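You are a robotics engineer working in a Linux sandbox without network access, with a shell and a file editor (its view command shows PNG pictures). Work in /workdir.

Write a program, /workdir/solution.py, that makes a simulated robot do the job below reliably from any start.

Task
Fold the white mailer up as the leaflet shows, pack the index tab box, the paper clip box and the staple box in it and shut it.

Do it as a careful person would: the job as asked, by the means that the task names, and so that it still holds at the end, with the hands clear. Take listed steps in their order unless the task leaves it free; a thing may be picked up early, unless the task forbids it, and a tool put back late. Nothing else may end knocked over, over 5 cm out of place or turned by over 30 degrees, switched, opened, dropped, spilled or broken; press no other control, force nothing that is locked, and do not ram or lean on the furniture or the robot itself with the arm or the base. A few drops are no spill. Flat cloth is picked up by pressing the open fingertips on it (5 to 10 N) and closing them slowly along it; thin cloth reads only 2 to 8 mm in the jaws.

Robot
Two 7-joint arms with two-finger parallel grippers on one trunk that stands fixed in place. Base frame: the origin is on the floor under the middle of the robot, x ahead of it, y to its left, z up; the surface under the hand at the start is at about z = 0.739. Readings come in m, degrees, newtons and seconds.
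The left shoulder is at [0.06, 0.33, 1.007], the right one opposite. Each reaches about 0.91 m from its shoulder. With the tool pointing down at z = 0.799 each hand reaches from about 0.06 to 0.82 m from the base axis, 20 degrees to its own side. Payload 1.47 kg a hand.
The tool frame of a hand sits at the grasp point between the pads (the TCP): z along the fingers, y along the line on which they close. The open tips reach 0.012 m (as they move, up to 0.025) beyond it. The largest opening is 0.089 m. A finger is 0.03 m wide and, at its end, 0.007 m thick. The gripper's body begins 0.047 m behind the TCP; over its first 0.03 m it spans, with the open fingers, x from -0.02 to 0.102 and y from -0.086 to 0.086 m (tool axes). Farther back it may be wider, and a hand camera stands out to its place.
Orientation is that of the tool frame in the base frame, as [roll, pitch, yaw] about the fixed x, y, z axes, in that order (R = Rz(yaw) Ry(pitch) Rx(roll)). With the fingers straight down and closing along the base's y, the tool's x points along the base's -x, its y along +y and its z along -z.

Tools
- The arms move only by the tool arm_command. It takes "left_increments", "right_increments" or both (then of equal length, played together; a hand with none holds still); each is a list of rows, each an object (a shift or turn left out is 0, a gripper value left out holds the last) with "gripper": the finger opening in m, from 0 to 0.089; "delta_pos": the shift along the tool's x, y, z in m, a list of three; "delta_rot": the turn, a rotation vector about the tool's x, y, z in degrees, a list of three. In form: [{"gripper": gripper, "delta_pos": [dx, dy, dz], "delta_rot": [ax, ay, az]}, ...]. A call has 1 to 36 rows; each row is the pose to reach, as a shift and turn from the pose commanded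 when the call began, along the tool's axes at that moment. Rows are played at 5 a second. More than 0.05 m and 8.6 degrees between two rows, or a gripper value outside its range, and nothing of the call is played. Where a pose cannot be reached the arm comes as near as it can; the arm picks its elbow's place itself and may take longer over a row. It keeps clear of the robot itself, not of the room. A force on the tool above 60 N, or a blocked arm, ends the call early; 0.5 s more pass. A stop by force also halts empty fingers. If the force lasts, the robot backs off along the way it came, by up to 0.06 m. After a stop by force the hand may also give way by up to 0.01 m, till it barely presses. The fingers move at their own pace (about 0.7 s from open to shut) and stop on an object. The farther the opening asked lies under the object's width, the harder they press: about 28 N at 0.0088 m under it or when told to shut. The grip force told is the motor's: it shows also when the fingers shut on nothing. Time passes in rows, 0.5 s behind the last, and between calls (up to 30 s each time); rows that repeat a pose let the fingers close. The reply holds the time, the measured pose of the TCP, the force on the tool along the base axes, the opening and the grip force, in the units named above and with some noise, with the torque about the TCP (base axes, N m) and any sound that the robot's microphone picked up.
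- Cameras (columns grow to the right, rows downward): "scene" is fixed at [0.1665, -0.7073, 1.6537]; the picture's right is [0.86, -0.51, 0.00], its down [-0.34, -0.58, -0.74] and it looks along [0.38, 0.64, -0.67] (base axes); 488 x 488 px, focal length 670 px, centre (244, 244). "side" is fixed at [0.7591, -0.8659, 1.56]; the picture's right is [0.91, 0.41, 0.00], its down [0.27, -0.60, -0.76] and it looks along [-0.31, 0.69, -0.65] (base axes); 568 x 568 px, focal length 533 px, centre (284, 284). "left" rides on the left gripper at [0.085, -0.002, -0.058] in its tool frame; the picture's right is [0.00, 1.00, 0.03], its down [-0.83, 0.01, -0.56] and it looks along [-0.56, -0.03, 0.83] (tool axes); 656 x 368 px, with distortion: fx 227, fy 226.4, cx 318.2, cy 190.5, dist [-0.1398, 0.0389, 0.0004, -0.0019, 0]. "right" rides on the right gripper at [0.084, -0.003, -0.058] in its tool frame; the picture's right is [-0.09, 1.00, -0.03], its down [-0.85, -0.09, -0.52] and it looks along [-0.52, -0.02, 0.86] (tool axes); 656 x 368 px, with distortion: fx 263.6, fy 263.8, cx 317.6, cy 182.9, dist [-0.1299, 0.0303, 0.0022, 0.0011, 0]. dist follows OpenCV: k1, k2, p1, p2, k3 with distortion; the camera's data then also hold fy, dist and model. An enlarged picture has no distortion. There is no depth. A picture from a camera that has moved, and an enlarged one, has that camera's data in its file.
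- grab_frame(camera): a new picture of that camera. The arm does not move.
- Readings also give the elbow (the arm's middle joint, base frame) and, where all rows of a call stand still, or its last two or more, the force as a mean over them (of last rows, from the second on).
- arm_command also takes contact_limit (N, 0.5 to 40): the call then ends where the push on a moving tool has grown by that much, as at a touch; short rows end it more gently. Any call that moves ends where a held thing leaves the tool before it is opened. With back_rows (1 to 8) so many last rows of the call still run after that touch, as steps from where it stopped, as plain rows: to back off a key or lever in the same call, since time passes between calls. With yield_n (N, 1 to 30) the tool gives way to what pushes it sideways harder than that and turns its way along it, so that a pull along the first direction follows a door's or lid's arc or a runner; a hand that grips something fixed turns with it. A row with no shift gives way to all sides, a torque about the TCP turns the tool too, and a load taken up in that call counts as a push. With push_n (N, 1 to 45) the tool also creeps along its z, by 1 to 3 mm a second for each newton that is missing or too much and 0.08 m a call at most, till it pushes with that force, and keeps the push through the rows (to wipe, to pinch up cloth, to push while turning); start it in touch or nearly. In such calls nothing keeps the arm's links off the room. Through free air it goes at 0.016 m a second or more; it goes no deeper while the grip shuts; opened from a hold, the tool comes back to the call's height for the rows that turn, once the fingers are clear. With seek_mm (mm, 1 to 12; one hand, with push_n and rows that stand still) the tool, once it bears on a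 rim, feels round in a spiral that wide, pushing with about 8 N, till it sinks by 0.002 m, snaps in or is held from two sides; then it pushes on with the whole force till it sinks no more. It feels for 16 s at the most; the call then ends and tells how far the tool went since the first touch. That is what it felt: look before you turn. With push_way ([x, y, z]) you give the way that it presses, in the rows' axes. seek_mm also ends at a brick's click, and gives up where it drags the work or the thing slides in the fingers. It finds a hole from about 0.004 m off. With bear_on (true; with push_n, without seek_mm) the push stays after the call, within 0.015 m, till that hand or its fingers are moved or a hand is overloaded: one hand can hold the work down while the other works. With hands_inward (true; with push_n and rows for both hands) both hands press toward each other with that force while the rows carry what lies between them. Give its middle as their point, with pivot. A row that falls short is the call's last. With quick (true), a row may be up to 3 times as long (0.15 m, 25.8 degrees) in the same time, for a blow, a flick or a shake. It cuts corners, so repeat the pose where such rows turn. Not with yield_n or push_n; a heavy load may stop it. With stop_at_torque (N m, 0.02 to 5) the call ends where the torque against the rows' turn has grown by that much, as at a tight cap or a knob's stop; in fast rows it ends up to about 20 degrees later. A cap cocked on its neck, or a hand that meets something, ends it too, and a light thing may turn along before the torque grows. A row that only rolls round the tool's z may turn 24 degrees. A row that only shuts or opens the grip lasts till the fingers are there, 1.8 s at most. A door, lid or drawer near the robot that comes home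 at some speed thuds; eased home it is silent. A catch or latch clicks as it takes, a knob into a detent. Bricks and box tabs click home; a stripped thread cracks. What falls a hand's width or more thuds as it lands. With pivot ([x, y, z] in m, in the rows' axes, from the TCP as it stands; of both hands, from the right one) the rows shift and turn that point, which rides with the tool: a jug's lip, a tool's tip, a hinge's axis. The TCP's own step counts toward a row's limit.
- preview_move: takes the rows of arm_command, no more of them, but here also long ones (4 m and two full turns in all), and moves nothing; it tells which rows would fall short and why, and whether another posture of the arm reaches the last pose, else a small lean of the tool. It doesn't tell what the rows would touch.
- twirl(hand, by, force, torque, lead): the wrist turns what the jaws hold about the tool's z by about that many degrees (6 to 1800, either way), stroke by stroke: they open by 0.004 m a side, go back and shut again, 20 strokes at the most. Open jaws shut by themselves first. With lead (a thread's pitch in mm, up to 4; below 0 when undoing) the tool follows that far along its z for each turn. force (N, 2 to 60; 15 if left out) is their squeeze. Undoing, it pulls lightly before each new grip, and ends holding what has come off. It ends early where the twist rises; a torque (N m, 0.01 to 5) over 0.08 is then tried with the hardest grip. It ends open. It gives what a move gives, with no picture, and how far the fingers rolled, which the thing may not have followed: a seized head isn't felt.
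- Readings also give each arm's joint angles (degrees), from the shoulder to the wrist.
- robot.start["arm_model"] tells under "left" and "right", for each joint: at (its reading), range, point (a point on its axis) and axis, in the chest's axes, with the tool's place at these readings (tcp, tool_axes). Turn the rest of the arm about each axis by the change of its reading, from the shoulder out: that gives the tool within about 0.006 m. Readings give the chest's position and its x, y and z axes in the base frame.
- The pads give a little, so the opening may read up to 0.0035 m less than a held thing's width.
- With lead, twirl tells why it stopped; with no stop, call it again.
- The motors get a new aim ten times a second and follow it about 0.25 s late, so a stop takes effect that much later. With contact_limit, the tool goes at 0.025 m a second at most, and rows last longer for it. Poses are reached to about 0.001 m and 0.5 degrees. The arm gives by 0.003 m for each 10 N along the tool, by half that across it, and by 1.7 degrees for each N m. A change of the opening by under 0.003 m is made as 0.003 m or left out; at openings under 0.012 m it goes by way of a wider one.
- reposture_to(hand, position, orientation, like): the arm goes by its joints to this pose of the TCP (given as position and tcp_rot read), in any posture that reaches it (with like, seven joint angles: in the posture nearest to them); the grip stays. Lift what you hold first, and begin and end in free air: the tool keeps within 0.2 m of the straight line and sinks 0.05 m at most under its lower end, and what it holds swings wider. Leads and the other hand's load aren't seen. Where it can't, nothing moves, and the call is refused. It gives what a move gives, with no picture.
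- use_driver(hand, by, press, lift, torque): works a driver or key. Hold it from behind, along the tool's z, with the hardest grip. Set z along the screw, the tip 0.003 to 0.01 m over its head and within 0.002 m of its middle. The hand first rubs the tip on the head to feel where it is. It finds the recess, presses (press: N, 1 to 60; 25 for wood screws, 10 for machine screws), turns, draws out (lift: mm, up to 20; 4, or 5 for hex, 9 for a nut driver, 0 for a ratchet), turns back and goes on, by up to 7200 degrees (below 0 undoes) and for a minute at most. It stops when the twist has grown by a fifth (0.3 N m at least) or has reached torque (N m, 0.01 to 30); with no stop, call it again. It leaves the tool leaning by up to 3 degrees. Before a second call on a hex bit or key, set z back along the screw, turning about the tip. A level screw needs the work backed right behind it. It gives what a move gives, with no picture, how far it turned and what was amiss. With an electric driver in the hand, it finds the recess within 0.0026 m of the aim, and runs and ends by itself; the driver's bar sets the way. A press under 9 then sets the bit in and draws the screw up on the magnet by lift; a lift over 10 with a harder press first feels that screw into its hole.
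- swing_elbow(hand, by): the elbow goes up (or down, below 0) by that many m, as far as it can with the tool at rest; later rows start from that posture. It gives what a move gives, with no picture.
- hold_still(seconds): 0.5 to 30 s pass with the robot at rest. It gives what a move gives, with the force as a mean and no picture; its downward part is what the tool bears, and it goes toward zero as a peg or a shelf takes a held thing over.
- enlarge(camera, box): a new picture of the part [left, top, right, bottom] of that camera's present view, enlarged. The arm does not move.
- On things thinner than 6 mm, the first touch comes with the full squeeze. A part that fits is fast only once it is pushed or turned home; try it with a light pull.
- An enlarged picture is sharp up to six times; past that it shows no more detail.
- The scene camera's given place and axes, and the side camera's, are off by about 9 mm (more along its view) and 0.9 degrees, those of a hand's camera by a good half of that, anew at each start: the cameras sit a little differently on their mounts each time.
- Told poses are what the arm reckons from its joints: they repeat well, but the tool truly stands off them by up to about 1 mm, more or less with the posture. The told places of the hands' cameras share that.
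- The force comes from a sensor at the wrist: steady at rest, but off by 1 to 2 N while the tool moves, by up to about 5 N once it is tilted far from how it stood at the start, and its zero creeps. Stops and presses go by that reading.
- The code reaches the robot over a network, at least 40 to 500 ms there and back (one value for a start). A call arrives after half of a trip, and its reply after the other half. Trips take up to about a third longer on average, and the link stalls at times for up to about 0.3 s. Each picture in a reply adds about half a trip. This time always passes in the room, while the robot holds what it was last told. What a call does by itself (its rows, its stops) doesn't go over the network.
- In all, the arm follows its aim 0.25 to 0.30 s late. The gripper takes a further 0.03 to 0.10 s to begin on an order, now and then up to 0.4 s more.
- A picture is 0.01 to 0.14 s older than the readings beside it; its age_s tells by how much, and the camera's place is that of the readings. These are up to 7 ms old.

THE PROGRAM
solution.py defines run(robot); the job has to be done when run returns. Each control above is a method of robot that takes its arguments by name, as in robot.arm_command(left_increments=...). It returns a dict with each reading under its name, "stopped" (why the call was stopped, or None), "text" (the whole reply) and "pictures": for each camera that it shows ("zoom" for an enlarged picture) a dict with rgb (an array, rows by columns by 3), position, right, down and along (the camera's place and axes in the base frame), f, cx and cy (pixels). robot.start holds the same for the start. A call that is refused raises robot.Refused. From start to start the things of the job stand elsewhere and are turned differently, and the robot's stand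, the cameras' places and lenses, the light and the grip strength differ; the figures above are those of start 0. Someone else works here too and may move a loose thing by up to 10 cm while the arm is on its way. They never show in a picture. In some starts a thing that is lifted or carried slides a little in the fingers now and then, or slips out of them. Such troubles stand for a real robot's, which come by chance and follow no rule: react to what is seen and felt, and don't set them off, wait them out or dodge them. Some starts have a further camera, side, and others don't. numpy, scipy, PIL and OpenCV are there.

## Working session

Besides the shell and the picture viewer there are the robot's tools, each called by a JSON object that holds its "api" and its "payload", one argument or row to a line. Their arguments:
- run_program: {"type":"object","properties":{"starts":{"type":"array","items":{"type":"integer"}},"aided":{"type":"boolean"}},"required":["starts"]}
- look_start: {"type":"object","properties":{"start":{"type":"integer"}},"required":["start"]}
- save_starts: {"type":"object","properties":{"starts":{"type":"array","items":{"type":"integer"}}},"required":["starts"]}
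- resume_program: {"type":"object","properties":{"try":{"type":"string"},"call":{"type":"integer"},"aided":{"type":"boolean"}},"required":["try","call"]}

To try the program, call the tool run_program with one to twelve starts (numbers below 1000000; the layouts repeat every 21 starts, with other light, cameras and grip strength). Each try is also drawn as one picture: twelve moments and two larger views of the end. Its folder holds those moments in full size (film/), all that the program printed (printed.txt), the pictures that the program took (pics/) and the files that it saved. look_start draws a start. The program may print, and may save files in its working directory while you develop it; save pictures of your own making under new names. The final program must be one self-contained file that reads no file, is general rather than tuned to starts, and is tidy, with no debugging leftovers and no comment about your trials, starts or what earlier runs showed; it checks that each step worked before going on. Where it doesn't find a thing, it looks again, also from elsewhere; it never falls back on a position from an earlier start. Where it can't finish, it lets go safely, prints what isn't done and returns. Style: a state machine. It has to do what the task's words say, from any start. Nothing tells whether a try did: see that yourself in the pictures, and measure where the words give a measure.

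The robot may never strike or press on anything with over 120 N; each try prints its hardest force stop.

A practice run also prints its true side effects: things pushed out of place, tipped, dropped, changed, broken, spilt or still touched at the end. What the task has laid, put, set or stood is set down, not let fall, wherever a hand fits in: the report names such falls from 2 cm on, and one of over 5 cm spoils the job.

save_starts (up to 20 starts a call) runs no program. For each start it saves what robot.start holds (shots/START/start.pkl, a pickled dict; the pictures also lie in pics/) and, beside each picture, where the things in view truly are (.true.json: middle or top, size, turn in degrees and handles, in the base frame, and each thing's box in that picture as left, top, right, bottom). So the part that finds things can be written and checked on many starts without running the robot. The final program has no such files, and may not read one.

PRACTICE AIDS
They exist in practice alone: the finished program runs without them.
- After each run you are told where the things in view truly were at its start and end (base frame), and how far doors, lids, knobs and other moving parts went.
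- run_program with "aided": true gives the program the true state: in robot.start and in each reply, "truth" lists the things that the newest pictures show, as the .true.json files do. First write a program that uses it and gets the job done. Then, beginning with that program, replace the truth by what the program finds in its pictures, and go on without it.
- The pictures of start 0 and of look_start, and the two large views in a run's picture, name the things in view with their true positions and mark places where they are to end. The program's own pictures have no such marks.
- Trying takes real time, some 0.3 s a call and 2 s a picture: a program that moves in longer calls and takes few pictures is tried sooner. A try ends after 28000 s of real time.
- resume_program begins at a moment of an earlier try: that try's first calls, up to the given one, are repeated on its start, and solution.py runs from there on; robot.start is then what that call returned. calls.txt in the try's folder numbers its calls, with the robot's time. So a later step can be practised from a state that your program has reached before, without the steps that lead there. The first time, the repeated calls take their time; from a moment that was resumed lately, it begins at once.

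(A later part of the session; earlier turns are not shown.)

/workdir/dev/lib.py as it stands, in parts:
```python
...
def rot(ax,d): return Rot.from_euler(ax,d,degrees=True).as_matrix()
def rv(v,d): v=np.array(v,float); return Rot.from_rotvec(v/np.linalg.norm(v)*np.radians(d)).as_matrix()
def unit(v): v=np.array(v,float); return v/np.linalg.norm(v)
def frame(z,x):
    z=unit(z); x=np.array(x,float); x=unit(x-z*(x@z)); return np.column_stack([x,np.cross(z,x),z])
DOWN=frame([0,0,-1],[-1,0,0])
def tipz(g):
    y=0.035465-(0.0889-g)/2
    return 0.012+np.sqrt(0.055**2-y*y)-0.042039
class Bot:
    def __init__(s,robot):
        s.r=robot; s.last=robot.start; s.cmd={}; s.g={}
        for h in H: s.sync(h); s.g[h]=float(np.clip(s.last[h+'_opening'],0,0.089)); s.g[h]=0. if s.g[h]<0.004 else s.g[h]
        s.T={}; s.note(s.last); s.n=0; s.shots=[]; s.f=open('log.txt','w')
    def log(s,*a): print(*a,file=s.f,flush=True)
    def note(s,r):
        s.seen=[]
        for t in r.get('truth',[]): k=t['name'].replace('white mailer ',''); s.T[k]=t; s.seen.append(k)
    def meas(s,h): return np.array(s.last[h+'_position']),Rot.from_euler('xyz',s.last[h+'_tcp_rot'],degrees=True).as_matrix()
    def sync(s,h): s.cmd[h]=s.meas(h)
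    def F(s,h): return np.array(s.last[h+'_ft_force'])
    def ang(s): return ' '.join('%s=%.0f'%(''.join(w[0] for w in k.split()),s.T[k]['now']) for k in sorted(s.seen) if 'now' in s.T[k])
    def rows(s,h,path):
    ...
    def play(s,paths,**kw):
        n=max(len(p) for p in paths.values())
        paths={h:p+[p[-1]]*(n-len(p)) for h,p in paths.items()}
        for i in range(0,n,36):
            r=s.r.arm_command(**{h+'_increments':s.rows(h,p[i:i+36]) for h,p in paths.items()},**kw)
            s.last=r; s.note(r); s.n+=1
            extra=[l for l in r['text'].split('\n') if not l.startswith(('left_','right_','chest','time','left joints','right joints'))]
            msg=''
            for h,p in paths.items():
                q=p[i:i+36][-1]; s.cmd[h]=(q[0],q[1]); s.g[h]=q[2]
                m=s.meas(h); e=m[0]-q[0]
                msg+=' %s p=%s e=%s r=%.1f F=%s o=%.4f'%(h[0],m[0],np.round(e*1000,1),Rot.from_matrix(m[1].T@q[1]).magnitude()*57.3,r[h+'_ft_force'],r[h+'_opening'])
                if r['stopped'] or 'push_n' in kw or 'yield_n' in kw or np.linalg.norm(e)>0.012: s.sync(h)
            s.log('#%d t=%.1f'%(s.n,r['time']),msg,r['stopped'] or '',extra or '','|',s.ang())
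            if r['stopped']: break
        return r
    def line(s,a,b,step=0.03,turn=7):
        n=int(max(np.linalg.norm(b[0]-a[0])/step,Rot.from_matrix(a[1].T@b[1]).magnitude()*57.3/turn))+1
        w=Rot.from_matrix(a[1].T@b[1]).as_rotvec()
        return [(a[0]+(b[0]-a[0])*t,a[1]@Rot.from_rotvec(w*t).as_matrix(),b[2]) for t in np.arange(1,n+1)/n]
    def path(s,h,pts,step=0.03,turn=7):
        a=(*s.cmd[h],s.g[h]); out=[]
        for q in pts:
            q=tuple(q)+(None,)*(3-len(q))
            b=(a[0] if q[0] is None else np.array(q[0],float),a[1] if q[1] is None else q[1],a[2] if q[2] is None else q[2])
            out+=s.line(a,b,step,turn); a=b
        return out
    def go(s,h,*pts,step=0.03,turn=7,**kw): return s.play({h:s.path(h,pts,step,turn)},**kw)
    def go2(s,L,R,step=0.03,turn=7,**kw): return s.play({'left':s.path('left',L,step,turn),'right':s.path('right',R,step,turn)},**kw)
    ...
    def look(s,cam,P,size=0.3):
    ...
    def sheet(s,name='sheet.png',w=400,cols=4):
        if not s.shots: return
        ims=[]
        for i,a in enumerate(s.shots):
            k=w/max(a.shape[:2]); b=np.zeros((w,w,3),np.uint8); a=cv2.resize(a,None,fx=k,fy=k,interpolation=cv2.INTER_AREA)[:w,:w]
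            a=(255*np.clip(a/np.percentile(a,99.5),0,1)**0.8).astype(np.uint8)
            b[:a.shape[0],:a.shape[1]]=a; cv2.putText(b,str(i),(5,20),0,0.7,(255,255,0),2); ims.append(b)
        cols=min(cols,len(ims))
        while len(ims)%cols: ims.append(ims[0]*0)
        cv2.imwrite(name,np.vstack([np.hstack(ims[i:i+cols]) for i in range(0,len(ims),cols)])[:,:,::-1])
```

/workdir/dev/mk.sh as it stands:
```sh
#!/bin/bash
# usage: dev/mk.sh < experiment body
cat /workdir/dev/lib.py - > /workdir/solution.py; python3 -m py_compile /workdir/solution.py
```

View /tmp/m.png

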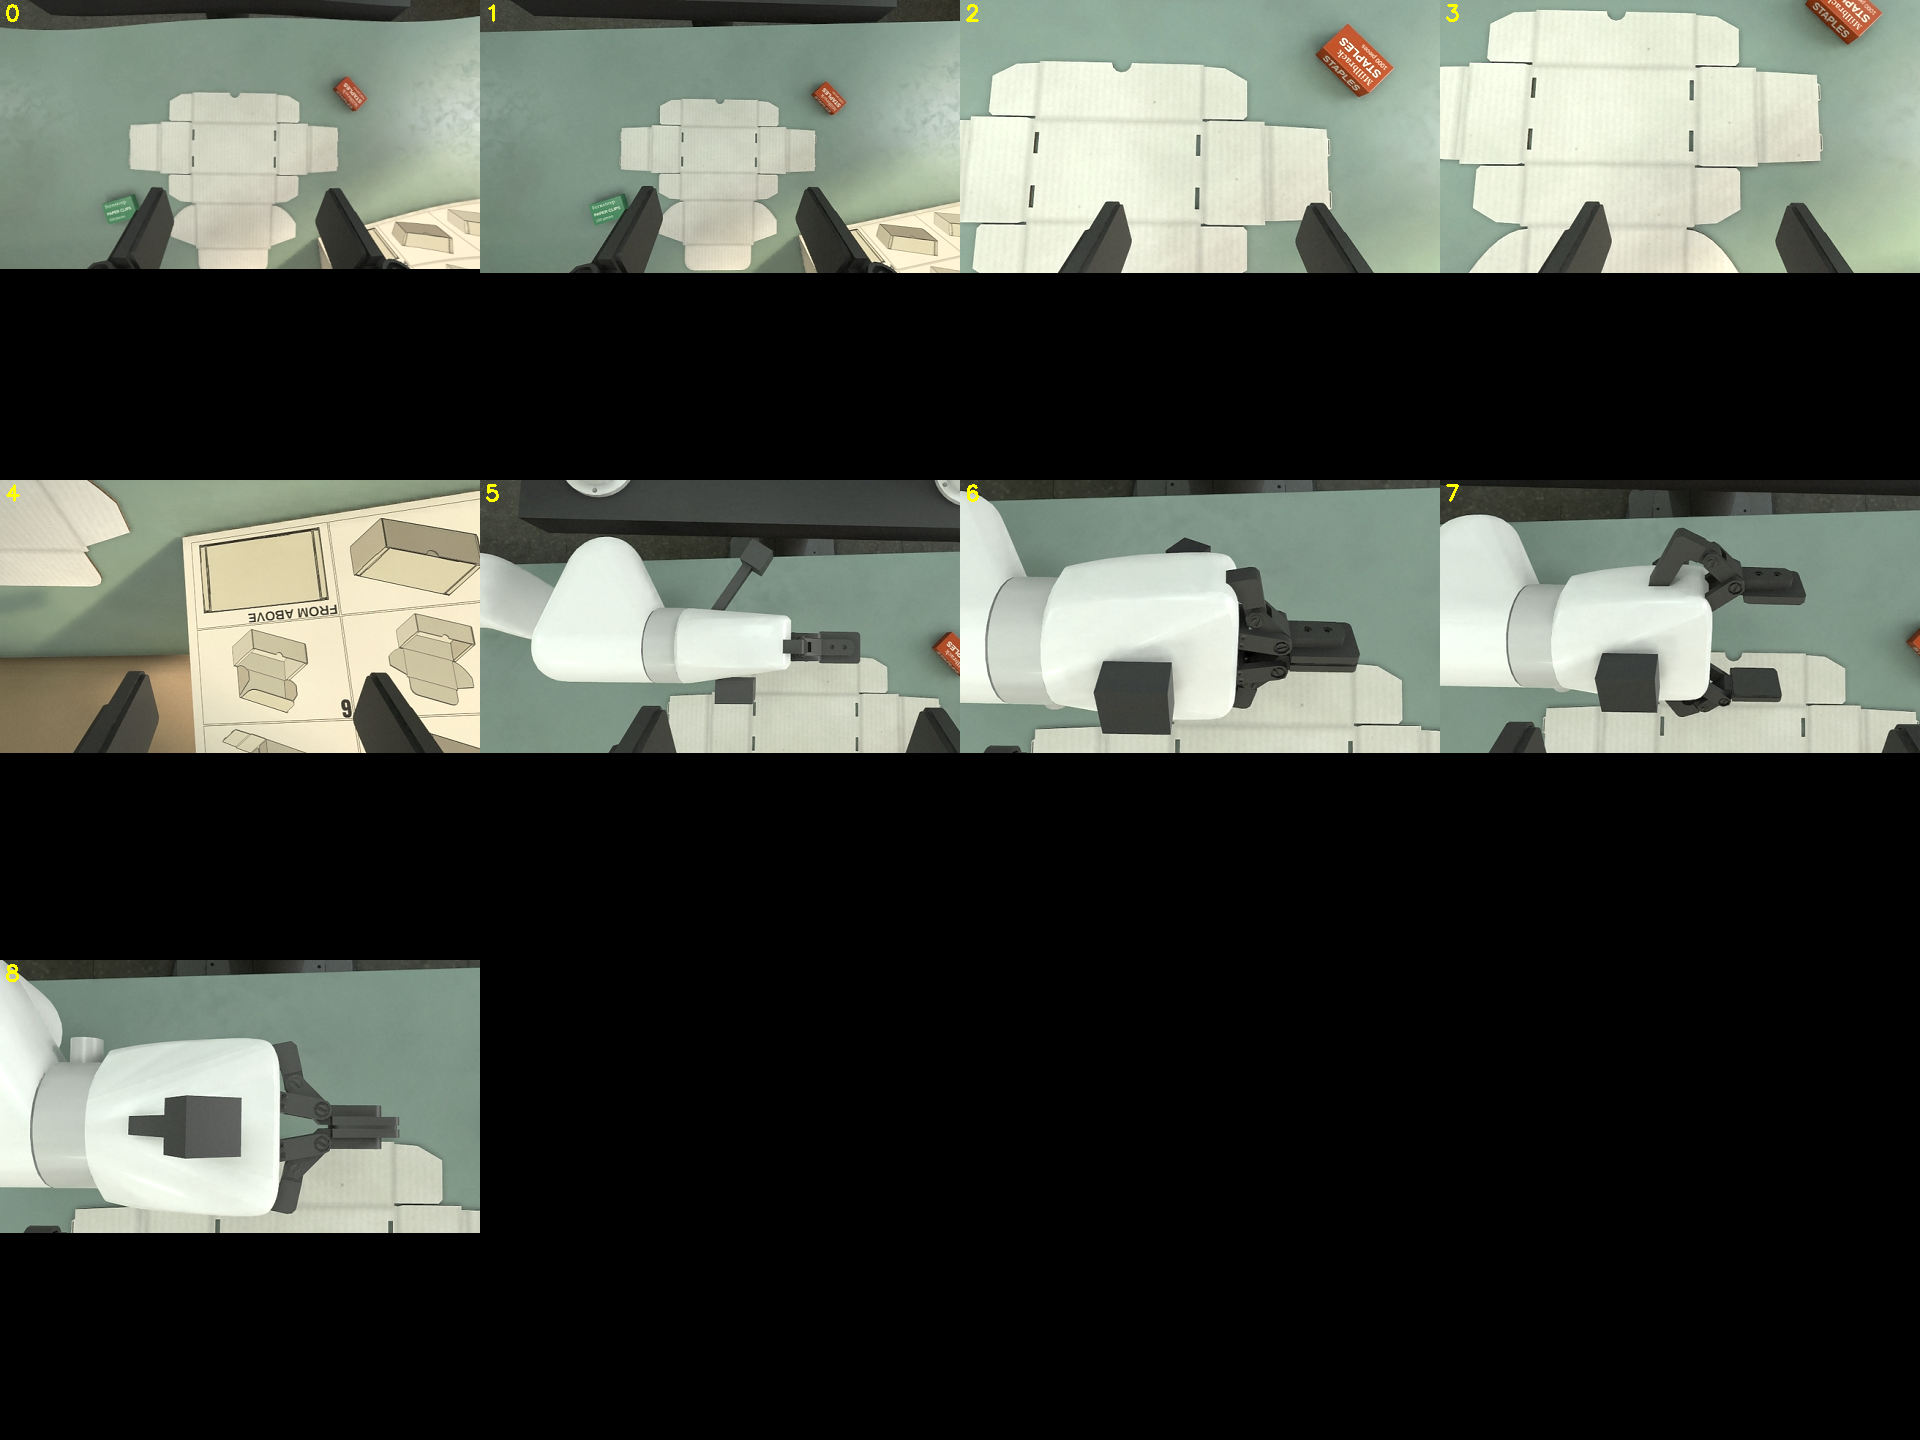

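```bash
cd /workdir; cat > dev/geo.py <<'EOF'
import numpy as np, cv2
def proj(c,P):
    d=np.asarray(P)-c['position']; z=d@c['along']; x=(d@c['right'])/z; y=(d@c['down'])/z
    if c.get('dist') is not None:
        k1,k2,p1,p2,k3=c['dist']; r=x*x+y*y; k=1+r*(k1+r*(k2+r*k3))
        x,y=x*k+2*p1*x*y+p2*(r+2*x*x),y*k+p1*(r+2*y*y)+2*p2*x*y
    return np.stack([c['cx']+c['f']*x,c['cy']+c.get('fy',c['f'])*y],-1)
def rect(c,o,ex,ey,xr,yr,res):
    X,Y=np.meshgrid(np.arange(xr[0],xr[1],res),np.arange(yr[1],yr[0],-res))
    uv=(proj(c,np.array(o)+X[...,None]*np.array(ex)+Y[...,None]*np.array(ey))-0.5).astype(np.float32)
    return cv2.remap(c['rgb'],uv[...,0],uv[...,1],cv2.INTER_CUBIC)
def grid(im,xr,yr,res,step=0.01,lab=2):
    im=im.copy(); o=im.copy()
    for i in range(int(np.ceil(xr[0]/step)),int(xr[1]/step)+1):
        u=int(round((i*step-xr[0])/res)); cv2.line(o,(u,0),(u,im.shape[0]),(255,0,0) if i%5==0 else (0,0,255),1)
    for i in range(int(np.ceil(yr[0]/step)),int(yr[1]/step)+1):
        v=int(round((yr[1]-i*step)/res)); cv2.line(o,(0,v),(im.shape[1],v),(255,0,0) if i%5==0 else (0,0,255),1)
    im=cv2.addWeighted(im,0.75,o,0.25,0)
    for i in range(int(np.ceil(xr[0]/step)),int(xr[1]/step)+1):
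        if i%lab==0: cv2.putText(im,str(int(round(i*step*1000))),(int((i*step-xr[0])/res)-8,12),0,0.35,(255,255,0),1)
    for i in range(int(np.ceil(yr[0]/step)),int(yr[1]/step)+1):
        if i%lab==0: cv2.putText(im,str(int(round(i*step*1000))),(0,int((yr[1]-i*step)/res)+4),0,0.35,(255,255,0),1)
    return im
EOF
python3 - <<'EOF'
import sys; sys.path.insert(0,'dev')
from geo import *; import pickle
P=pickle.load(open('runs/004_start12/P.pkl','rb'))
o=[0.513,0.039,0.739]
xr=(-0.25,0.02);yr=(-0.13,0.30);res=0.0005
a=grid(rect(P[1],o,[0,-1,0],[1,0,0],xr,yr,res),xr,yr,res)
xr=(-0.25,0.1)
b=grid(rect(P[5],o,[0,-1,0],[1,0,0],xr,yr,res),xr,yr,res)
xr=(-0.16,0.04);yr=(-0.07,0.07);res=0.000333
p,R=P[-1]['tool']; c=rect(P[-1],p+R[:,0]*0.012,R[:,2],R[:,1],xr,yr,res); c=grid((255*(c/255.)**0.55).astype('uint8'),xr,yr,res,lab=1)
p,R=P[-4]['tool']; d=rect(P[-4],p+[0,0,0.007],R[:,2],R[:,0],xr,yr,res); d=grid((255*(d/255.)**0.55).astype('uint8'),xr,yr,res)
e=np.zeros((a.shape[0],c.shape[1],3),'uint8'); e[:2*c.shape[0]]=np.vstack([c,d])
cv2.imwrite('/tmp/m.png',np.hstack([a,b,e])[:,:,::-1])
EOF
grep -E '^#(1|16) ' runs/004_start12/log.txt | cut -c 150-
```

```text
F=[0.1, 0.1, -0.1] o=0.0000  ['left hand out of reach, approached as far as the arm can: row 5 (row 5: the arm is stretched; short by 0.018 m and 4.0 degrees)'] | bw=-0 fw=0 lbe=0 lfe=-0 llw=0 low=-0 lwt=0 l=-0 rbe=0 rfe=-0 row=-0
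earm on something outside); the commanded pose is now the measured one ['right hand out of reach, approached as far as the arm can: row 8 (row 8: joint 2, 7 at its end (1 is at the shoulder); short by 0.001 m and 7.0 degrees)', 'the right forearm leant on something, up to 24 N', 'stops so far: 1', 'stopped in row 9 (right hand): the arm was blocked (forearm on something outside); the commanded pose is now the measured one'] | bw=-0 fw=0 lbe=0 lfe=-0 liw=0 low=-0 lwt=0 rfe=-0 riw=0 row=-0 rwt=0
```

View /tmp/m.png

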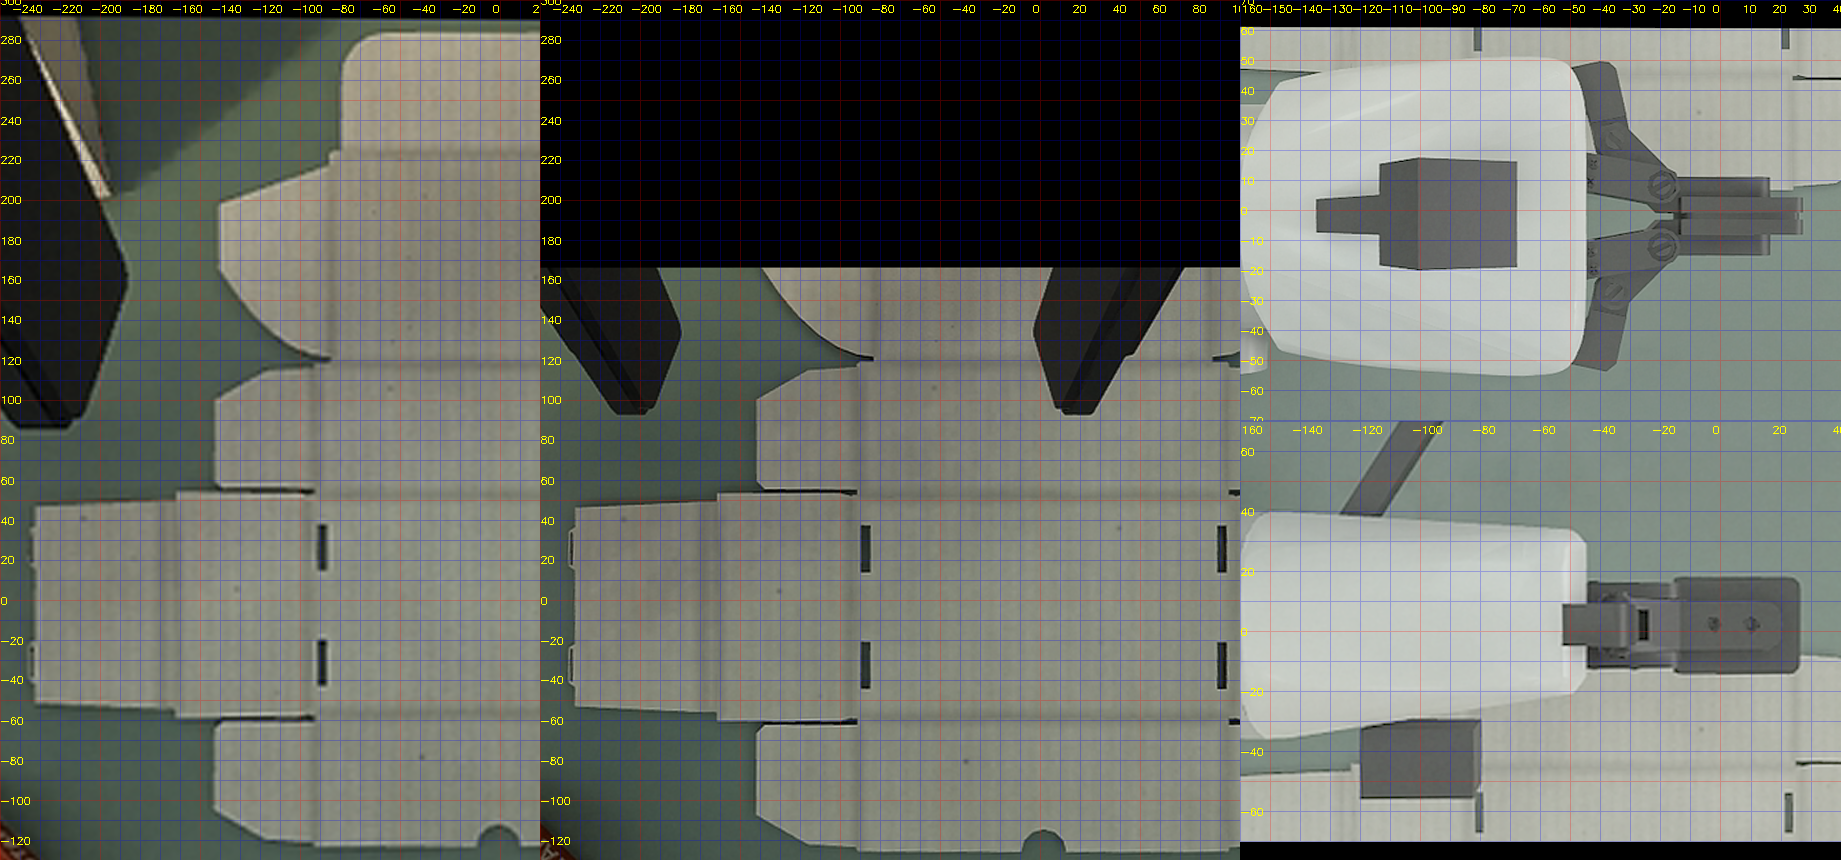

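```bash
cd /workdir
cat >> dev/lib.py <<'EOF'
class Box:
    """Mailer frame helper; z=0 is the desk top."""
    def __init__(s,b,z=None):
        s.b=b; t=b.T['white mailer']; s.o=np.array(t['centre'][:2]+[t['foot_top_z'][0] if z is None else z]); s.R=rot('z',t['yaw'])
    def P(s,tip,R,g=0,off=(0,0,0)):
        Rw=s.R@R
        return (s.o+s.R@np.array(tip,float)-Rw@(np.array(off)+[0,0,tipz(g)]),Rw,g)
    def tip(s,h,off=(0,0,0)):
        p,R=s.b.meas(h); return s.R.T@(p+R@(np.array(off)+[0,0,tipz(s.b.last[h+'_opening'])])-s.o)
    def way(s,h,d): return (s.b.cmd[h][1].T@s.R@unit(d)).tolist()
def S(a): return np.sin(np.radians(a))
def C(a): return np.cos(np.radians(a))
EOF
sed -i 's/b=np.zeros((w,w,3),np.uint8); /b=np.zeros((max(int(x.shape[0]*w\/max(x.shape[:2]))+1 for x in s.shots),w,3),np.uint8); /' dev/lib.py
cat > dev/show.sh <<'EOF'
#!/bin/bash
cd /workdir; d=$(ls -d runs/* | tail -1); echo $d $(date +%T); sed -E "s/\['stops so far: [0-9]+'\]//; s/; the commanded pose is now the measured one//g; s/ +/ /g" $d/log.txt | tail -n ${2:-60} | cut -c1-${1:-330}; cp $d/sheet.png /tmp/m.png
EOF
chmod +x dev/show.sh
dev/mk.sh <<'EOF'
def run(robot):
    b=Bot(robot); m=Box(b)
    try: ex(b,m)
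    finally: b.sheet()
def ex(b,m):
    D=frame([0,0,-1],[0,-1,0])
    RL=rot('y',-35)@D
    b.go2([m.P([-0.05,0,0.1],RL),m.P([-0.05,0,0.02],RL)],[m.P([0.05,-0.135,0.2],D),m.P([0.05,-0.135,0.1],D)])
    b.go('left',m.P([-0.05,0,-0.01],RL),contact_limit=3)
    b.play({'left':[(*b.cmd['left'],0)]*5},push_n=15,push_way=m.way('left',[0,0,-1]),bear_on=True)
    RR=frame([0,0,-1],[1,0,0])
    b.go('right',m.P([0.05,-0.135,0.015],RR))
    b.go('right',m.P([0.05,-0.135,-0.01],RR),contact_limit=3,step=0.002)
    t=m.tip('right'); F=b.F('right'); z=t[2]+F[2]*0; b.log('tip',t,F)
    m.o[2]+=z
    b.go('right',m.P([0.05,-0.135,0.0006],RR))
    b.go('right',m.P([0.05,-0.115,0.0006],RR),contact_limit=3,step=0.001)
    t=m.tip('right'); b.log('tip',t)
    b.look('side',m.o,0.4)
    L=0.065; y0=t[1]+L
    b.play({'right':[m.P([0.05,y0-L*C(a),0.0006+L*S(a)],RR) for a in np.arange(0,31,2)]},push_n=4,push_way=m.way('right',[0,1,0]))
    b.look('side',m.o,0.4)
    for top in (60,90,120):
        b.go('right',*[m.P([0.05,y0-L*C(a),0.0006+(L-max(0,a-45)*0.0002)*S(a)],RR) for a in np.arange(30,top+1,5)])
        b.look('side',m.o,0.4)
        b.go('right',*[m.P([0.05,y0-L*C(a),0.0006+(L-max(0,a-45)*0.0002)*S(a)],RR) for a in np.arange(top,29,-5)])
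        b.look('side',m.o,0.4)
    b.r.hold_still(seconds=20)
    b.look('side',m.o,0.4)
EOF
```

```text
(no output)
```

{"api": "run_program", "payload": {
  "starts": [12],
  "aided": true
}}

```text
start 12: the program ran to its end; ended at 49 s after 24 calls; force stops 0; side effects: starter box is still touched; picture: runs/005_start12/film.png
truly, at the start (base frame, m): white mailer middle [0.513, 0.039, 0.737], turned -90.0 degrees; index tab box middle [0.878, -0.277, 0.743], turned -166.0 degrees; white mailer inside top [0.517, 0.039, 0.739], turned -90.0 degrees; paper clip box middle [0.651, -0.209, 0.744], turned 108.0 degrees; staple box middle [0.388, 0.296, 0.744], turned -135.0 degrees; white mailer left front ear middle [0.428, 0.153, 0.737], turned to -0.0 degrees (shut 90.0, open 0.0); white mailer left outer wall middle [0.513, 0.165, 0.737], turned to -0.0 degrees (shut 90.0, open 0.0); white mailer left wall top middle [0.513, 0.201, 0.737], turned to 0.0 degrees (shut 90.0, open 0.0); white mailer front wall middle [0.427, 0.039, 0.737], turned to 0.0 degrees (shut 90.0, open 0.0); white mailer left inner wall middle [0.513, 0.236, 0.737], turned to 0.0 degrees (shut 90.0, open 0.0); white mailer right inner wall middle [0.513, -0.158, 0.737], turned to 0.0 degrees (shut 90.0, open 0.0); white mailer left back ear middle [0.598, 0.152, 0.737], turned to 0.0 degrees (shut 90.0, open 0.0); white mailer right wall top middle [0.513, -0.123, 0.737], turned to 0.0 degrees (shut 90.0, open 0.0); white mailer back wall middle [0.599, 0.039, 0.737], turned to -0.0 degrees (shut 90.0, open 0.0); white mailer right front ear middle [0.428, -0.075, 0.737], turned to -0.0 degrees (shut 90.0, open 0.0); white mailer right outer wall middle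 [0.513, -0.087, 0.737], turned to -0.0 degrees (shut 90.0, open 0.0)
truly, at the end (base frame, m): white mailer middle [0.513, 0.039, 0.737], turned -90.0 degrees; index tab box middle [0.878, -0.277, 0.743], turned -166.0 degrees; white mailer inside top [0.517, 0.039, 0.739], turned -90.0 degrees; paper clip box middle [0.651, -0.209, 0.744], turned 108.0 degrees; staple box middle [0.388, 0.296, 0.744], turned -135.0 degrees; white mailer left outer wall middle [0.513, 0.165, 0.737], turned to 0.0 degrees (shut 90.0, open 0.0); white mailer front wall middle [0.427, 0.039, 0.737], turned to 0.0 degrees (shut 90.0, open 0.0); white mailer right front ear middle [0.428, -0.075, 0.737], turned to -0.0 degrees (shut 90.0, open 0.0); white mailer left wall top middle [0.513, 0.2, 0.737], turned to -0.0 degrees (shut 90.0, open 0.0); white mailer left back ear middle [0.598, 0.152, 0.737], turned to 0.0 degrees (shut 90.0, open 0.0); white mailer left front ear middle [0.428, 0.152, 0.737], turned to 0.0 degrees (shut 90.0, open 0.0); white mailer back wall middle [0.6, 0.038, 0.737], turned to 0.0 degrees (shut 90.0, open 0.0); white mailer left inner wall middle [0.513, 0.236, 0.737], turned to -0.0 degrees (shut 90.0, open 0.0); white mailer right outer wall middle [0.513, -0.087, 0.737], turned to -0.0 degrees (shut 90.0, open 0.0); white mailer right wall top middle [0.513, -0.123, 0.737], turned to -0.0 degrees (shut 90.0, open 0.0); white mailer left lid wing middle [0.685, 0.144, 0.737], turned to 0.0 degrees (shut 90.0, open 0.0)
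truly, parts that move: white mailer left front ear turns from 90 (shut) to 0 (open) degrees: -0 at the start, -0 to -0 on the way, 0 at the end; white mailer left outer wall turns from 90 (shut) to 0 (open) degrees: -0 at the start, -0 to -0 on the way, 0 at the end; white mailer left wall top turns from 90 (shut) to 0 (open) degrees: 0 at the start, 0 to 0 on the way, -0 at the end; white mailer front wall turns from 90 (shut) to 0 (open) degrees: 0 at the start, 0 to 0 on the way, 0 at the end; white mailer left inner wall turns from 90 (shut) to 0 (open) degrees: 0 at the start, 0 to 0 on the way, -0 at the end; white mailer right inner wall turns from 90 (shut) to 0 (open) degrees: 0 at the start, 0 to 0 on the way, 0 at the end; white mailer left back ear turns from 90 (shut) to 0 (open) degrees: 0 at the start, 0 to 0 on the way, 0 at the end; white mailer right wall top turns from 90 (shut) to 0 (open) degrees: 0 at the start, 0 to 0 on the way, -0 at the end
```

```bash
/workdir/dev/show.sh 420
```

```text
runs/005_start12 15:48:23
#1 t=5.4 l p=[0.5133 0.1031 0.7759] e=[0.3 0.2 0.1] r=0.2 F=[0.0, 0.2, 0.9] o=0.0000 r p=[ 0.3776 -0.011 0.8602] e=[-0.4 0. -0. ] r=0.2 F=[0.2, -0.1, 0.0] o=0.0000 | bw=-0 fw=0 lbe=0 lfe=-0 liw=0 llw=0 low=-0 lwt=0 l=-0 rfe=-0 row=-0
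#2 t=7.1 l p=[0.5133 0.103 0.7613] e=[ 0.3 0.1 15.5] r=0.2 F=[-0.4, 0.3, 2.6] o=0.0000 stopped in row 2 (left hand): the force on the tool changed by as much as was asked; the commanded pose now lies on the row's line, as far along as the tool got ["stopped in row 2 (left hand): the force on the tool changed by as much as was asked; the commanded pose now lies on the row's line, as far along as the tool got"] | bw=-0
#3 t=8.8 l p=[0.5132 0.103 0.76 ] e=[-0.1 0. -1.3] r=0.3 F=[-3.9, 3.8, 14.8] o=0.0000 | bw=0 fw=0 lbe=0 lfe=0 liw=-0 llw=0 low=0 lwt=-0 l=-0 rfe=-0 row=-0
#4 t=12.2 r p=[ 0.3776 -0.0111 0.7762] e=[-0.4 -0.1 1. ] r=0.2 F=[-0.4, -0.2, -0.3] o=0.0000 | bw=0 fw=0 lbe=0 lfe=0 liw=-0 llw=0 low=0 lwt=-0 rfe=-0 row=-0 rwt=-0
#5 t=14.9 r p=[ 0.3776 -0.0111 0.7603] e=[-0.4 -0.1 10.1] r=0.2 F=[-0.1, -0.2, 0.1] o=0.0000 stopped in row 10 (right hand): the force on the tool changed by as much as was asked; the commanded pose now lies on the row's line, as far along as the tool got ["stopped in row 10 (right hand): the force on the tool changed by as much as was asked; the commanded pose now lies on the row's line, as far along as the tool got
tip [ 5.01845510e-02 -1.35400000e-01 7.80217518e-05] [-0.1 -0.2 0.1]
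#6 t=15.8 r p=[ 0.378 -0.0117 0.7603] e=[ 0. -0.7 -0.6] r=0.5 F=[0.3, -0.1, -0.1] o=0.0000 | bw=0 fw=0 lbe=0 lfe=0 liw=-0 llw=0 low=0 lwt=-0 rfe=-0 row=-0 rwt=-0
#7 t=18.6 r p=[ 0.3873 -0.0116 0.7606] e=[-10.7 -0.6 -0.3] r=0.7 F=[0.6, 0.5, 1.9] o=0.0000 stopped in row 11 (right hand): the force on the tool changed by as much as was asked; the commanded pose now lies on the row's line, as far along as the tool got ["stopped in row 11 (right hand): the force on the tool changed by as much as was asked; the commanded pose now lies on the row's line, as far along as the tool got"
tip [ 0.05047466 -0.1255298 0.00030077]
 pic 0 bw=0 fw=-0 lbe=0 lfe=0 liw=-0 llw=0 low=0 lwt=-0 rfe=0 row=-0 rwt=-0
#9 t=19.8 r p=[ 0.387 -0.0117 0.7602] e=[ -9.2 -0.7 -33.2] r=0.7 F=[0.4, 0.3, 1.3] o=0.0000 ['right hand out of reach, approached as far as the arm can: row 1 (row 1: joint 7 at its end (1 is at the shoulder); short by 0.001 m and 1.0 degrees)'] | bw=0 fw=0 lbe=0 lfe=0 liw=-0 llw=0 low=0 lwt=-0 rfe=0 row=-0 rwt=-0
 pic 1 bw=0 fw=0 lbe=0 lfe=0 liw=-0 llw=0 low=0 lwt=-0 rfe=0 row=-0 rwt=-0
#11 t=20.9 r p=[ 0.3868 -0.012 0.7621] e=[-33.2 -1. -52.5] r=0.6 F=[0.0, 0.0, -0.3] o=0.0000 ['right hand out of reach, approached as far as the arm can: row 1 (row 1: joint 7 at its end (1 is at the shoulder); short by 0.015 m and 0.0 degrees)'] | bw=0 fw=0 lbe=0 lfe=0 liw=-0 llw=0 low=0 lwt=-0 rfe=0 row=-0 rwt=-0
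 pic 2 bw=0 fw=0 lbe=0 lfe=0 liw=-0 llw=0 low=0 lwt=-0 rfe=0 row=-0 rwt=-0
#13 t=22.2 r p=[ 0.3922 -0.0113 0.772 ] e=[ -4. -0.3 -21.4] r=1.1 F=[0.3, 0.1, 0.1] o=0.0000 ['right hand out of reach, approached as far as the arm can: row 1 (row 1: joint 7 at its end (1 is at the shoulder); short by 0.01 m and 1.0 degrees)'] | bw=0 fw=0 lbe=0 lfe=0 liw=-0 llw=0 low=0 lwt=-0 rfe=-0 row=-0 rwt=-0
 pic 3 bw=0 fw=0 lbe=0 lfe=0 liw=-0 llw=0 low=0 lwt=-0 rfe=-0 row=-0 rwt=-0
#15 t=23.5 r p=[ 0.3938 -0.0121 0.7824] e=[-58.7 -1.1 -34.5] r=1.5 F=[0.2, -0.2, -0.2] o=0.0000 ['right hand out of reach, approached as far as the arm can: row 1 (row 1: joint 7 at its end (1 is at the shoulder); short by 0.011 m and 1.0 degrees)'] | bw=0 fw=0 lbe=0 lfe=0 liw=-0 llw=0 low=0 lwt=-0 rfe=-0 row=-0 rwt=-0
 pic 4 bw=0 fw=0 lbe=0 lfe=0 liw=-0 llw=0 low=0 lwt=-0 rfe=-0 row=-0 rwt=-0
#17 t=24.7 r p=[ 0.3959 -0.0118 0.7836] e=[-0.3 -0.8 -9.8] r=1.5 F=[0.3, -0.1, -0.2] o=0.0000 ['right hand out of reach, approached as far as the arm can: row 1 (row 1: joint 7 at its end (1 is at the shoulder); short by 0.02 m and 1.0 degrees)'] | bw=0 fw=0 lbe=0 lfe=0 liw=-0 llw=0 low=0 lwt=-0 rfe=-0 row=-0 rwt=-0
 pic 5 bw=0 fw=0 lbe=0 lfe=0 liw=-0 llw=0 low=0 lwt=-0 rfe=-0 row=-0 rwt=-0
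#19 t=26.3 r p=[ 0.4004 -0.0136 0.7884] e=[-84.6 -2.6 -15.8] r=2.3 F=[0.0, 0.0, 0.1] o=0.0000 ['right hand out of reach, approached as far as the arm can: row 3 (row 3: joint 7 at its end (1 is at the shoulder); short by 0.006 m and 1.0 degrees)'] | bw=0 fw=0 lbe=0 lfe=0 liw=-0 llw=0 low=0 lwt=-0 rfe=-0 row=-0 rwt=-0
 pic 6 bw=0 fw=0 lbe=0 lfe=0 liw=-0 llw=0 low=0 lwt=-0 rfe=-0 row=-0 rwt=-0
#21 t=27.4 r p=[ 0.4019 -0.0141 0.7884] e=[ 5.7 -3.1 -5. ] r=2.3 F=[0.2, -0.1, -0.2] o=0.0000 ['right hand out of reach, approached as far as the arm can: row 1 (row 1: joint 7 at its end (1 is at the shoulder); short by 0.027 m and 1.0 degrees)'] | bw=0 fw=0 lbe=0 lfe=0 liw=-0 llw=0 low=0 lwt=-0 rfe=-0 row=-0 rwt=-0
 pic 7 bw=0 fw=0 lbe=0 lfe=0 liw=-0 llw=0 low=0 lwt=-0 rfe=-0 row=-0 rwt=-0
 pic 8 bw=0 fw=0 lbe=0 lfe=0 liw=-0 llw=0 low=0 lwt=-0 rfe=-0 row=-0 rwt=-0
```

View /tmp/m.png

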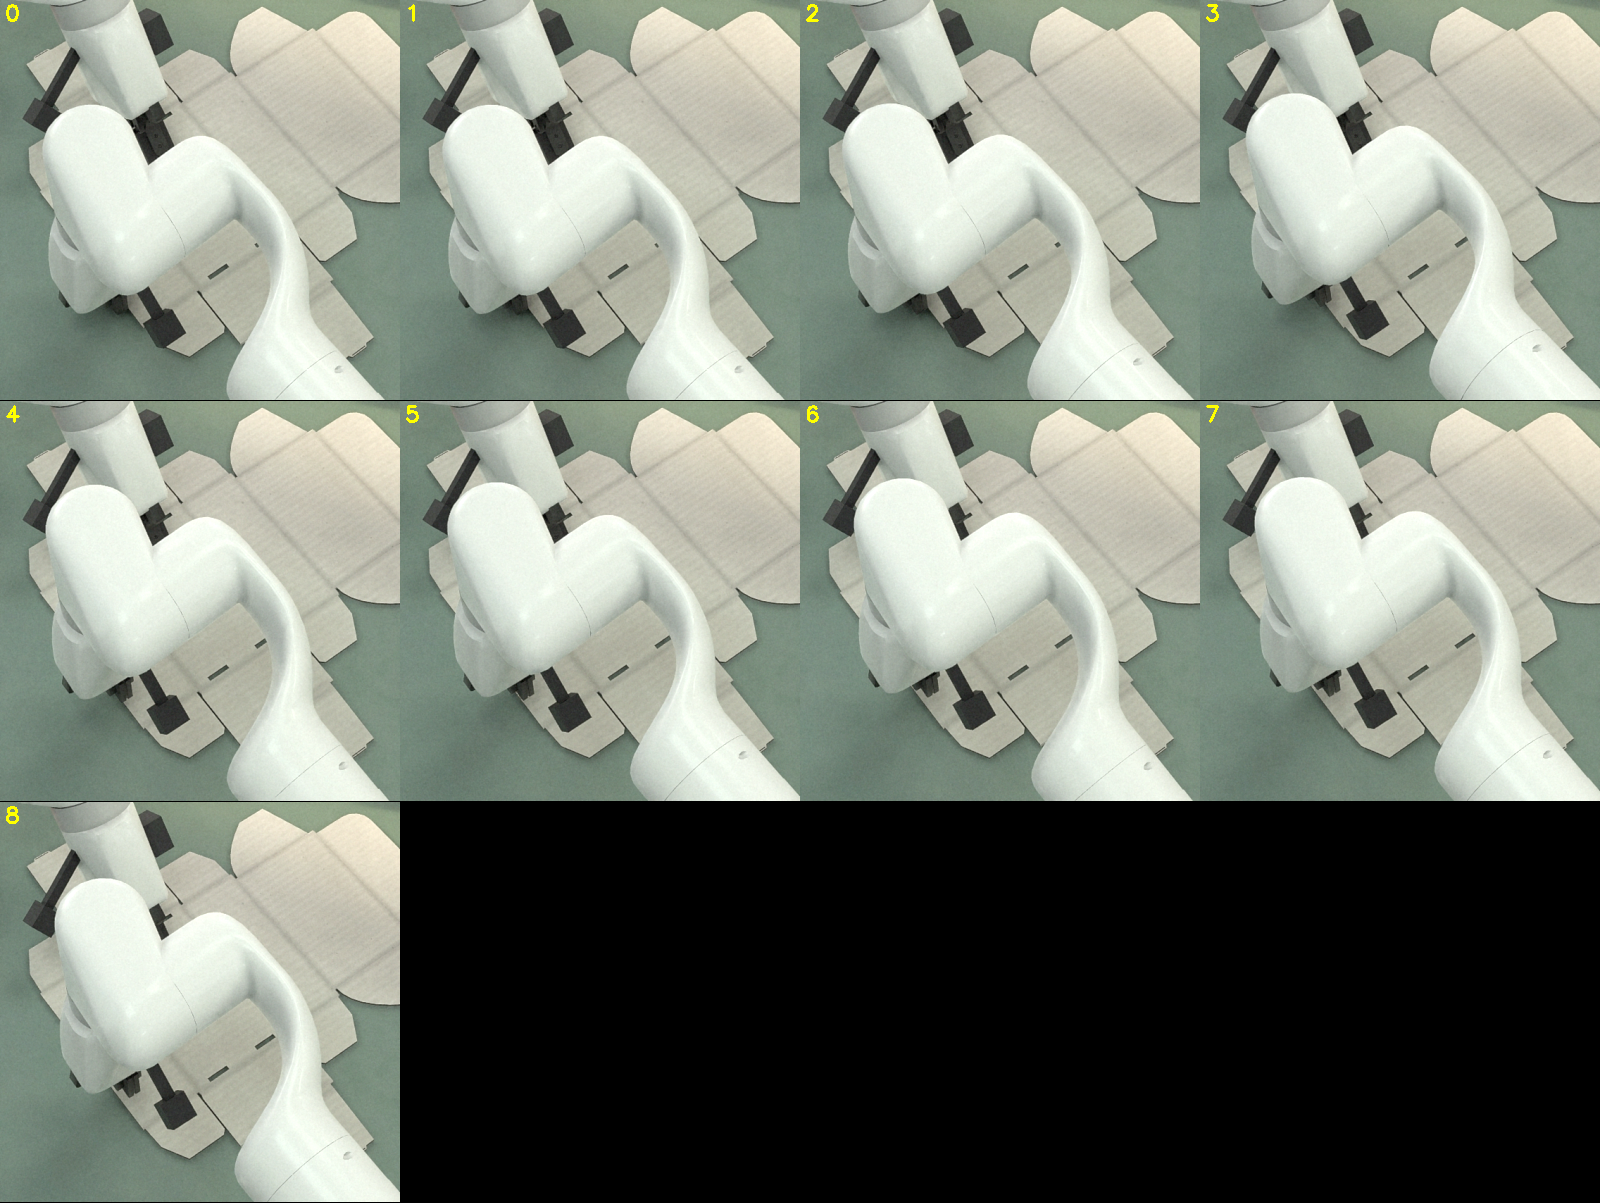

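```bash
cd /workdir
python3 - <<'EOF'
s=open('dev/lib.py').read()
a=s.index('    def line(s'); e=s.index('    def path(s')
s=s[:a]+'''    def line(s,h,a,b,step=0.03,turn=7):
        A,B=split(h,a[0],a[1]),split(h,b[0],b[1])
        n=int(max(np.linalg.norm(b[0]-a[0])/step,np.linalg.norm(B-A)/turn))+1
        while True:
            out=[(a[0]+(b[0]-a[0])*t,join(A+(B-A)*t),b[2]) for t in np.arange(0,n+1)/n]
            if max(Rot.from_matrix(p[1].T@q[1]).magnitude() for p,q in zip(out,out[1:]))*57.3<8.3: return out[1:]
            n+=1
'''+s[e:]
s=s.replace("s.line(a,b,step,turn)","s.line(h,a,b,step,turn)")
s=s.replace('class Bot:','''SH={'left':np.array([0.06,0.33,1.007]),'right':np.array([0.06,-0.33,1.007])}
def split(h,p,R):
    z=R[:,2]; ax=np.cross([0,0,-1],z); n=np.linalg.norm(ax); w=ax/max(n,1e-9)*np.arctan2(n,-z[2])
    x=Rot.from_rotvec(-w).apply(R[:,0]); d=p-0.2*z-SH[h]; a=np.degrees(np.arctan2(d[1],d[0]))
    az=(np.degrees(np.arctan2(x[1],x[0]))-a+180)%360-180+a
    return np.array([np.degrees(w[0]),np.degrees(w[1]),az])
def join(v): return Rot.from_rotvec([v[0],v[1],0],degrees=True).as_matrix()@rot('z',v[2]+180)@DOWN
class Bot:''')
a=s.index("            extra=[l for"); e=s.index("            msg=''")
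s=s[:a]+'''            extra=[l for l in r['text'].split('\\n') if not l.startswith(('left_','right_','chest','time','left joints','right joints','stops so far'))]
            extra=' '.join(extra)
            for u,v in(('the force on the tool changed by as much as was asked','TOUCH'),("; the commanded pose now lies on the row's line, as far along as the tool got",''),('hand out of reach, approached as far as the arm can','SHORT'),(' (1 is at the shoulder)','')): extra=extra.replace(u,v)
'''+s[e:]
s=s.replace("r['stopped'] or '',extra or '','|',s.ang())","extra,'|',s.ang())")
s=s.replace("""msg+=' %s p=%s e=%s r=%.1f F=%s o=%.4f'%(h[0],m[0],np.round(e*1000,1),Rot.from_matrix(m[1].T@q[1]).magnitude()*57.3,r[h+'_ft_force'],r[h+'_opening'])""",
"""msg+=' %s(%s) e(%s) F(%s)'%(h[0].upper(),fmt(s.m.tip(h)*1000 if hasattr(s,'m') else m[0]*1000),fmt(e*1000),fmt(r[h+'_ft_force']))+(' o%.1f'%(r[h+'_opening']*1000) if r[h+'_opening']>0.0005 else '')""")
s=s.replace("if 'now' in s.T[k])","if abs(s.T[k].get('now',0))>0.6)")
s=s.replace("class Bot:","def fmt(v): return ' '.join('%.1f'%x for x in v)\nclass Bot:")
s=s.replace("s.b=b; t=b.T","s.b=b; b.m=s; t=b.T")
s+='''def ori(az,lean=0,to=0):
    """Camera side towards azimuth az; the wrist leans by lean degrees towards azimuth to."""
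    return rv([-S(to),C(to),0],lean)@rot('z',az+180)@DOWN
def run(robot):
    b=Bot(robot)
    try: ex(b)
    finally: b.sheet()
'''
open('dev/lib.py','w').write(s)
EOF
dev/mk.sh <<'EOF'
def ex(b):
    m=Box(b)
    RL=ori(90,35,180); RR=ori(180)
    b.go2([m.P([-0.05,0,0.25],RL),m.P([-0.05,0,0.02],RL)],[m.P([0.15,-0.135,0.25],RR),m.P([0.05,-0.135,0.1],RR)])
    b.go('left',m.P([-0.05,0,-0.01],RL),contact_limit=3)
    b.play({'left':[(*b.cmd['left'],0)]*5},push_n=15,push_way=m.way('left',[0,0,-1]),bear_on=True)
    b.go('right',m.P([0.05,-0.135,0.015],RR))
    b.go('right',m.P([0.05,-0.135,-0.01],RR),contact_limit=3,step=0.002)
    m.o[2]+=m.tip('right')[2]
    b.go('right',m.P([0.05,-0.135,0.0006],RR))
    b.go('right',m.P([0.05,-0.115,0.0006],RR),contact_limit=3,step=0.001)
    t=m.tip('right')
    L=0.065; y0=t[1]+L
    b.play({'right':[m.P([0.05,y0-L*C(a),0.0006+L*S(a)],RR) for a in [0,0,0]+list(np.arange(0,31,2))]},push_n=4,push_way=m.way('right',[0,1,0]))
    b.look('scene',m.o,0.3)
    for top in (60,90,120):
        b.go('right',*[m.P([0.05,y0-L*C(a),0.0006+(L-max(0,a-45)*0.0002)*S(a)],RR) for a in np.arange(30,top+1,5)])
        b.look('scene',m.o,0.3)
        b.go('right',*[m.P([0.05,y0-L*C(a),0.0006+(L-max(0,a-45)*0.0002)*S(a)],RR) for a in np.arange(top,29,-5)])
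        b.look('scene',m.o,0.3)
    b.r.hold_still(seconds=20)
    b.look('scene',m.o,0.3)
EOF
```

```text
(no output)
```

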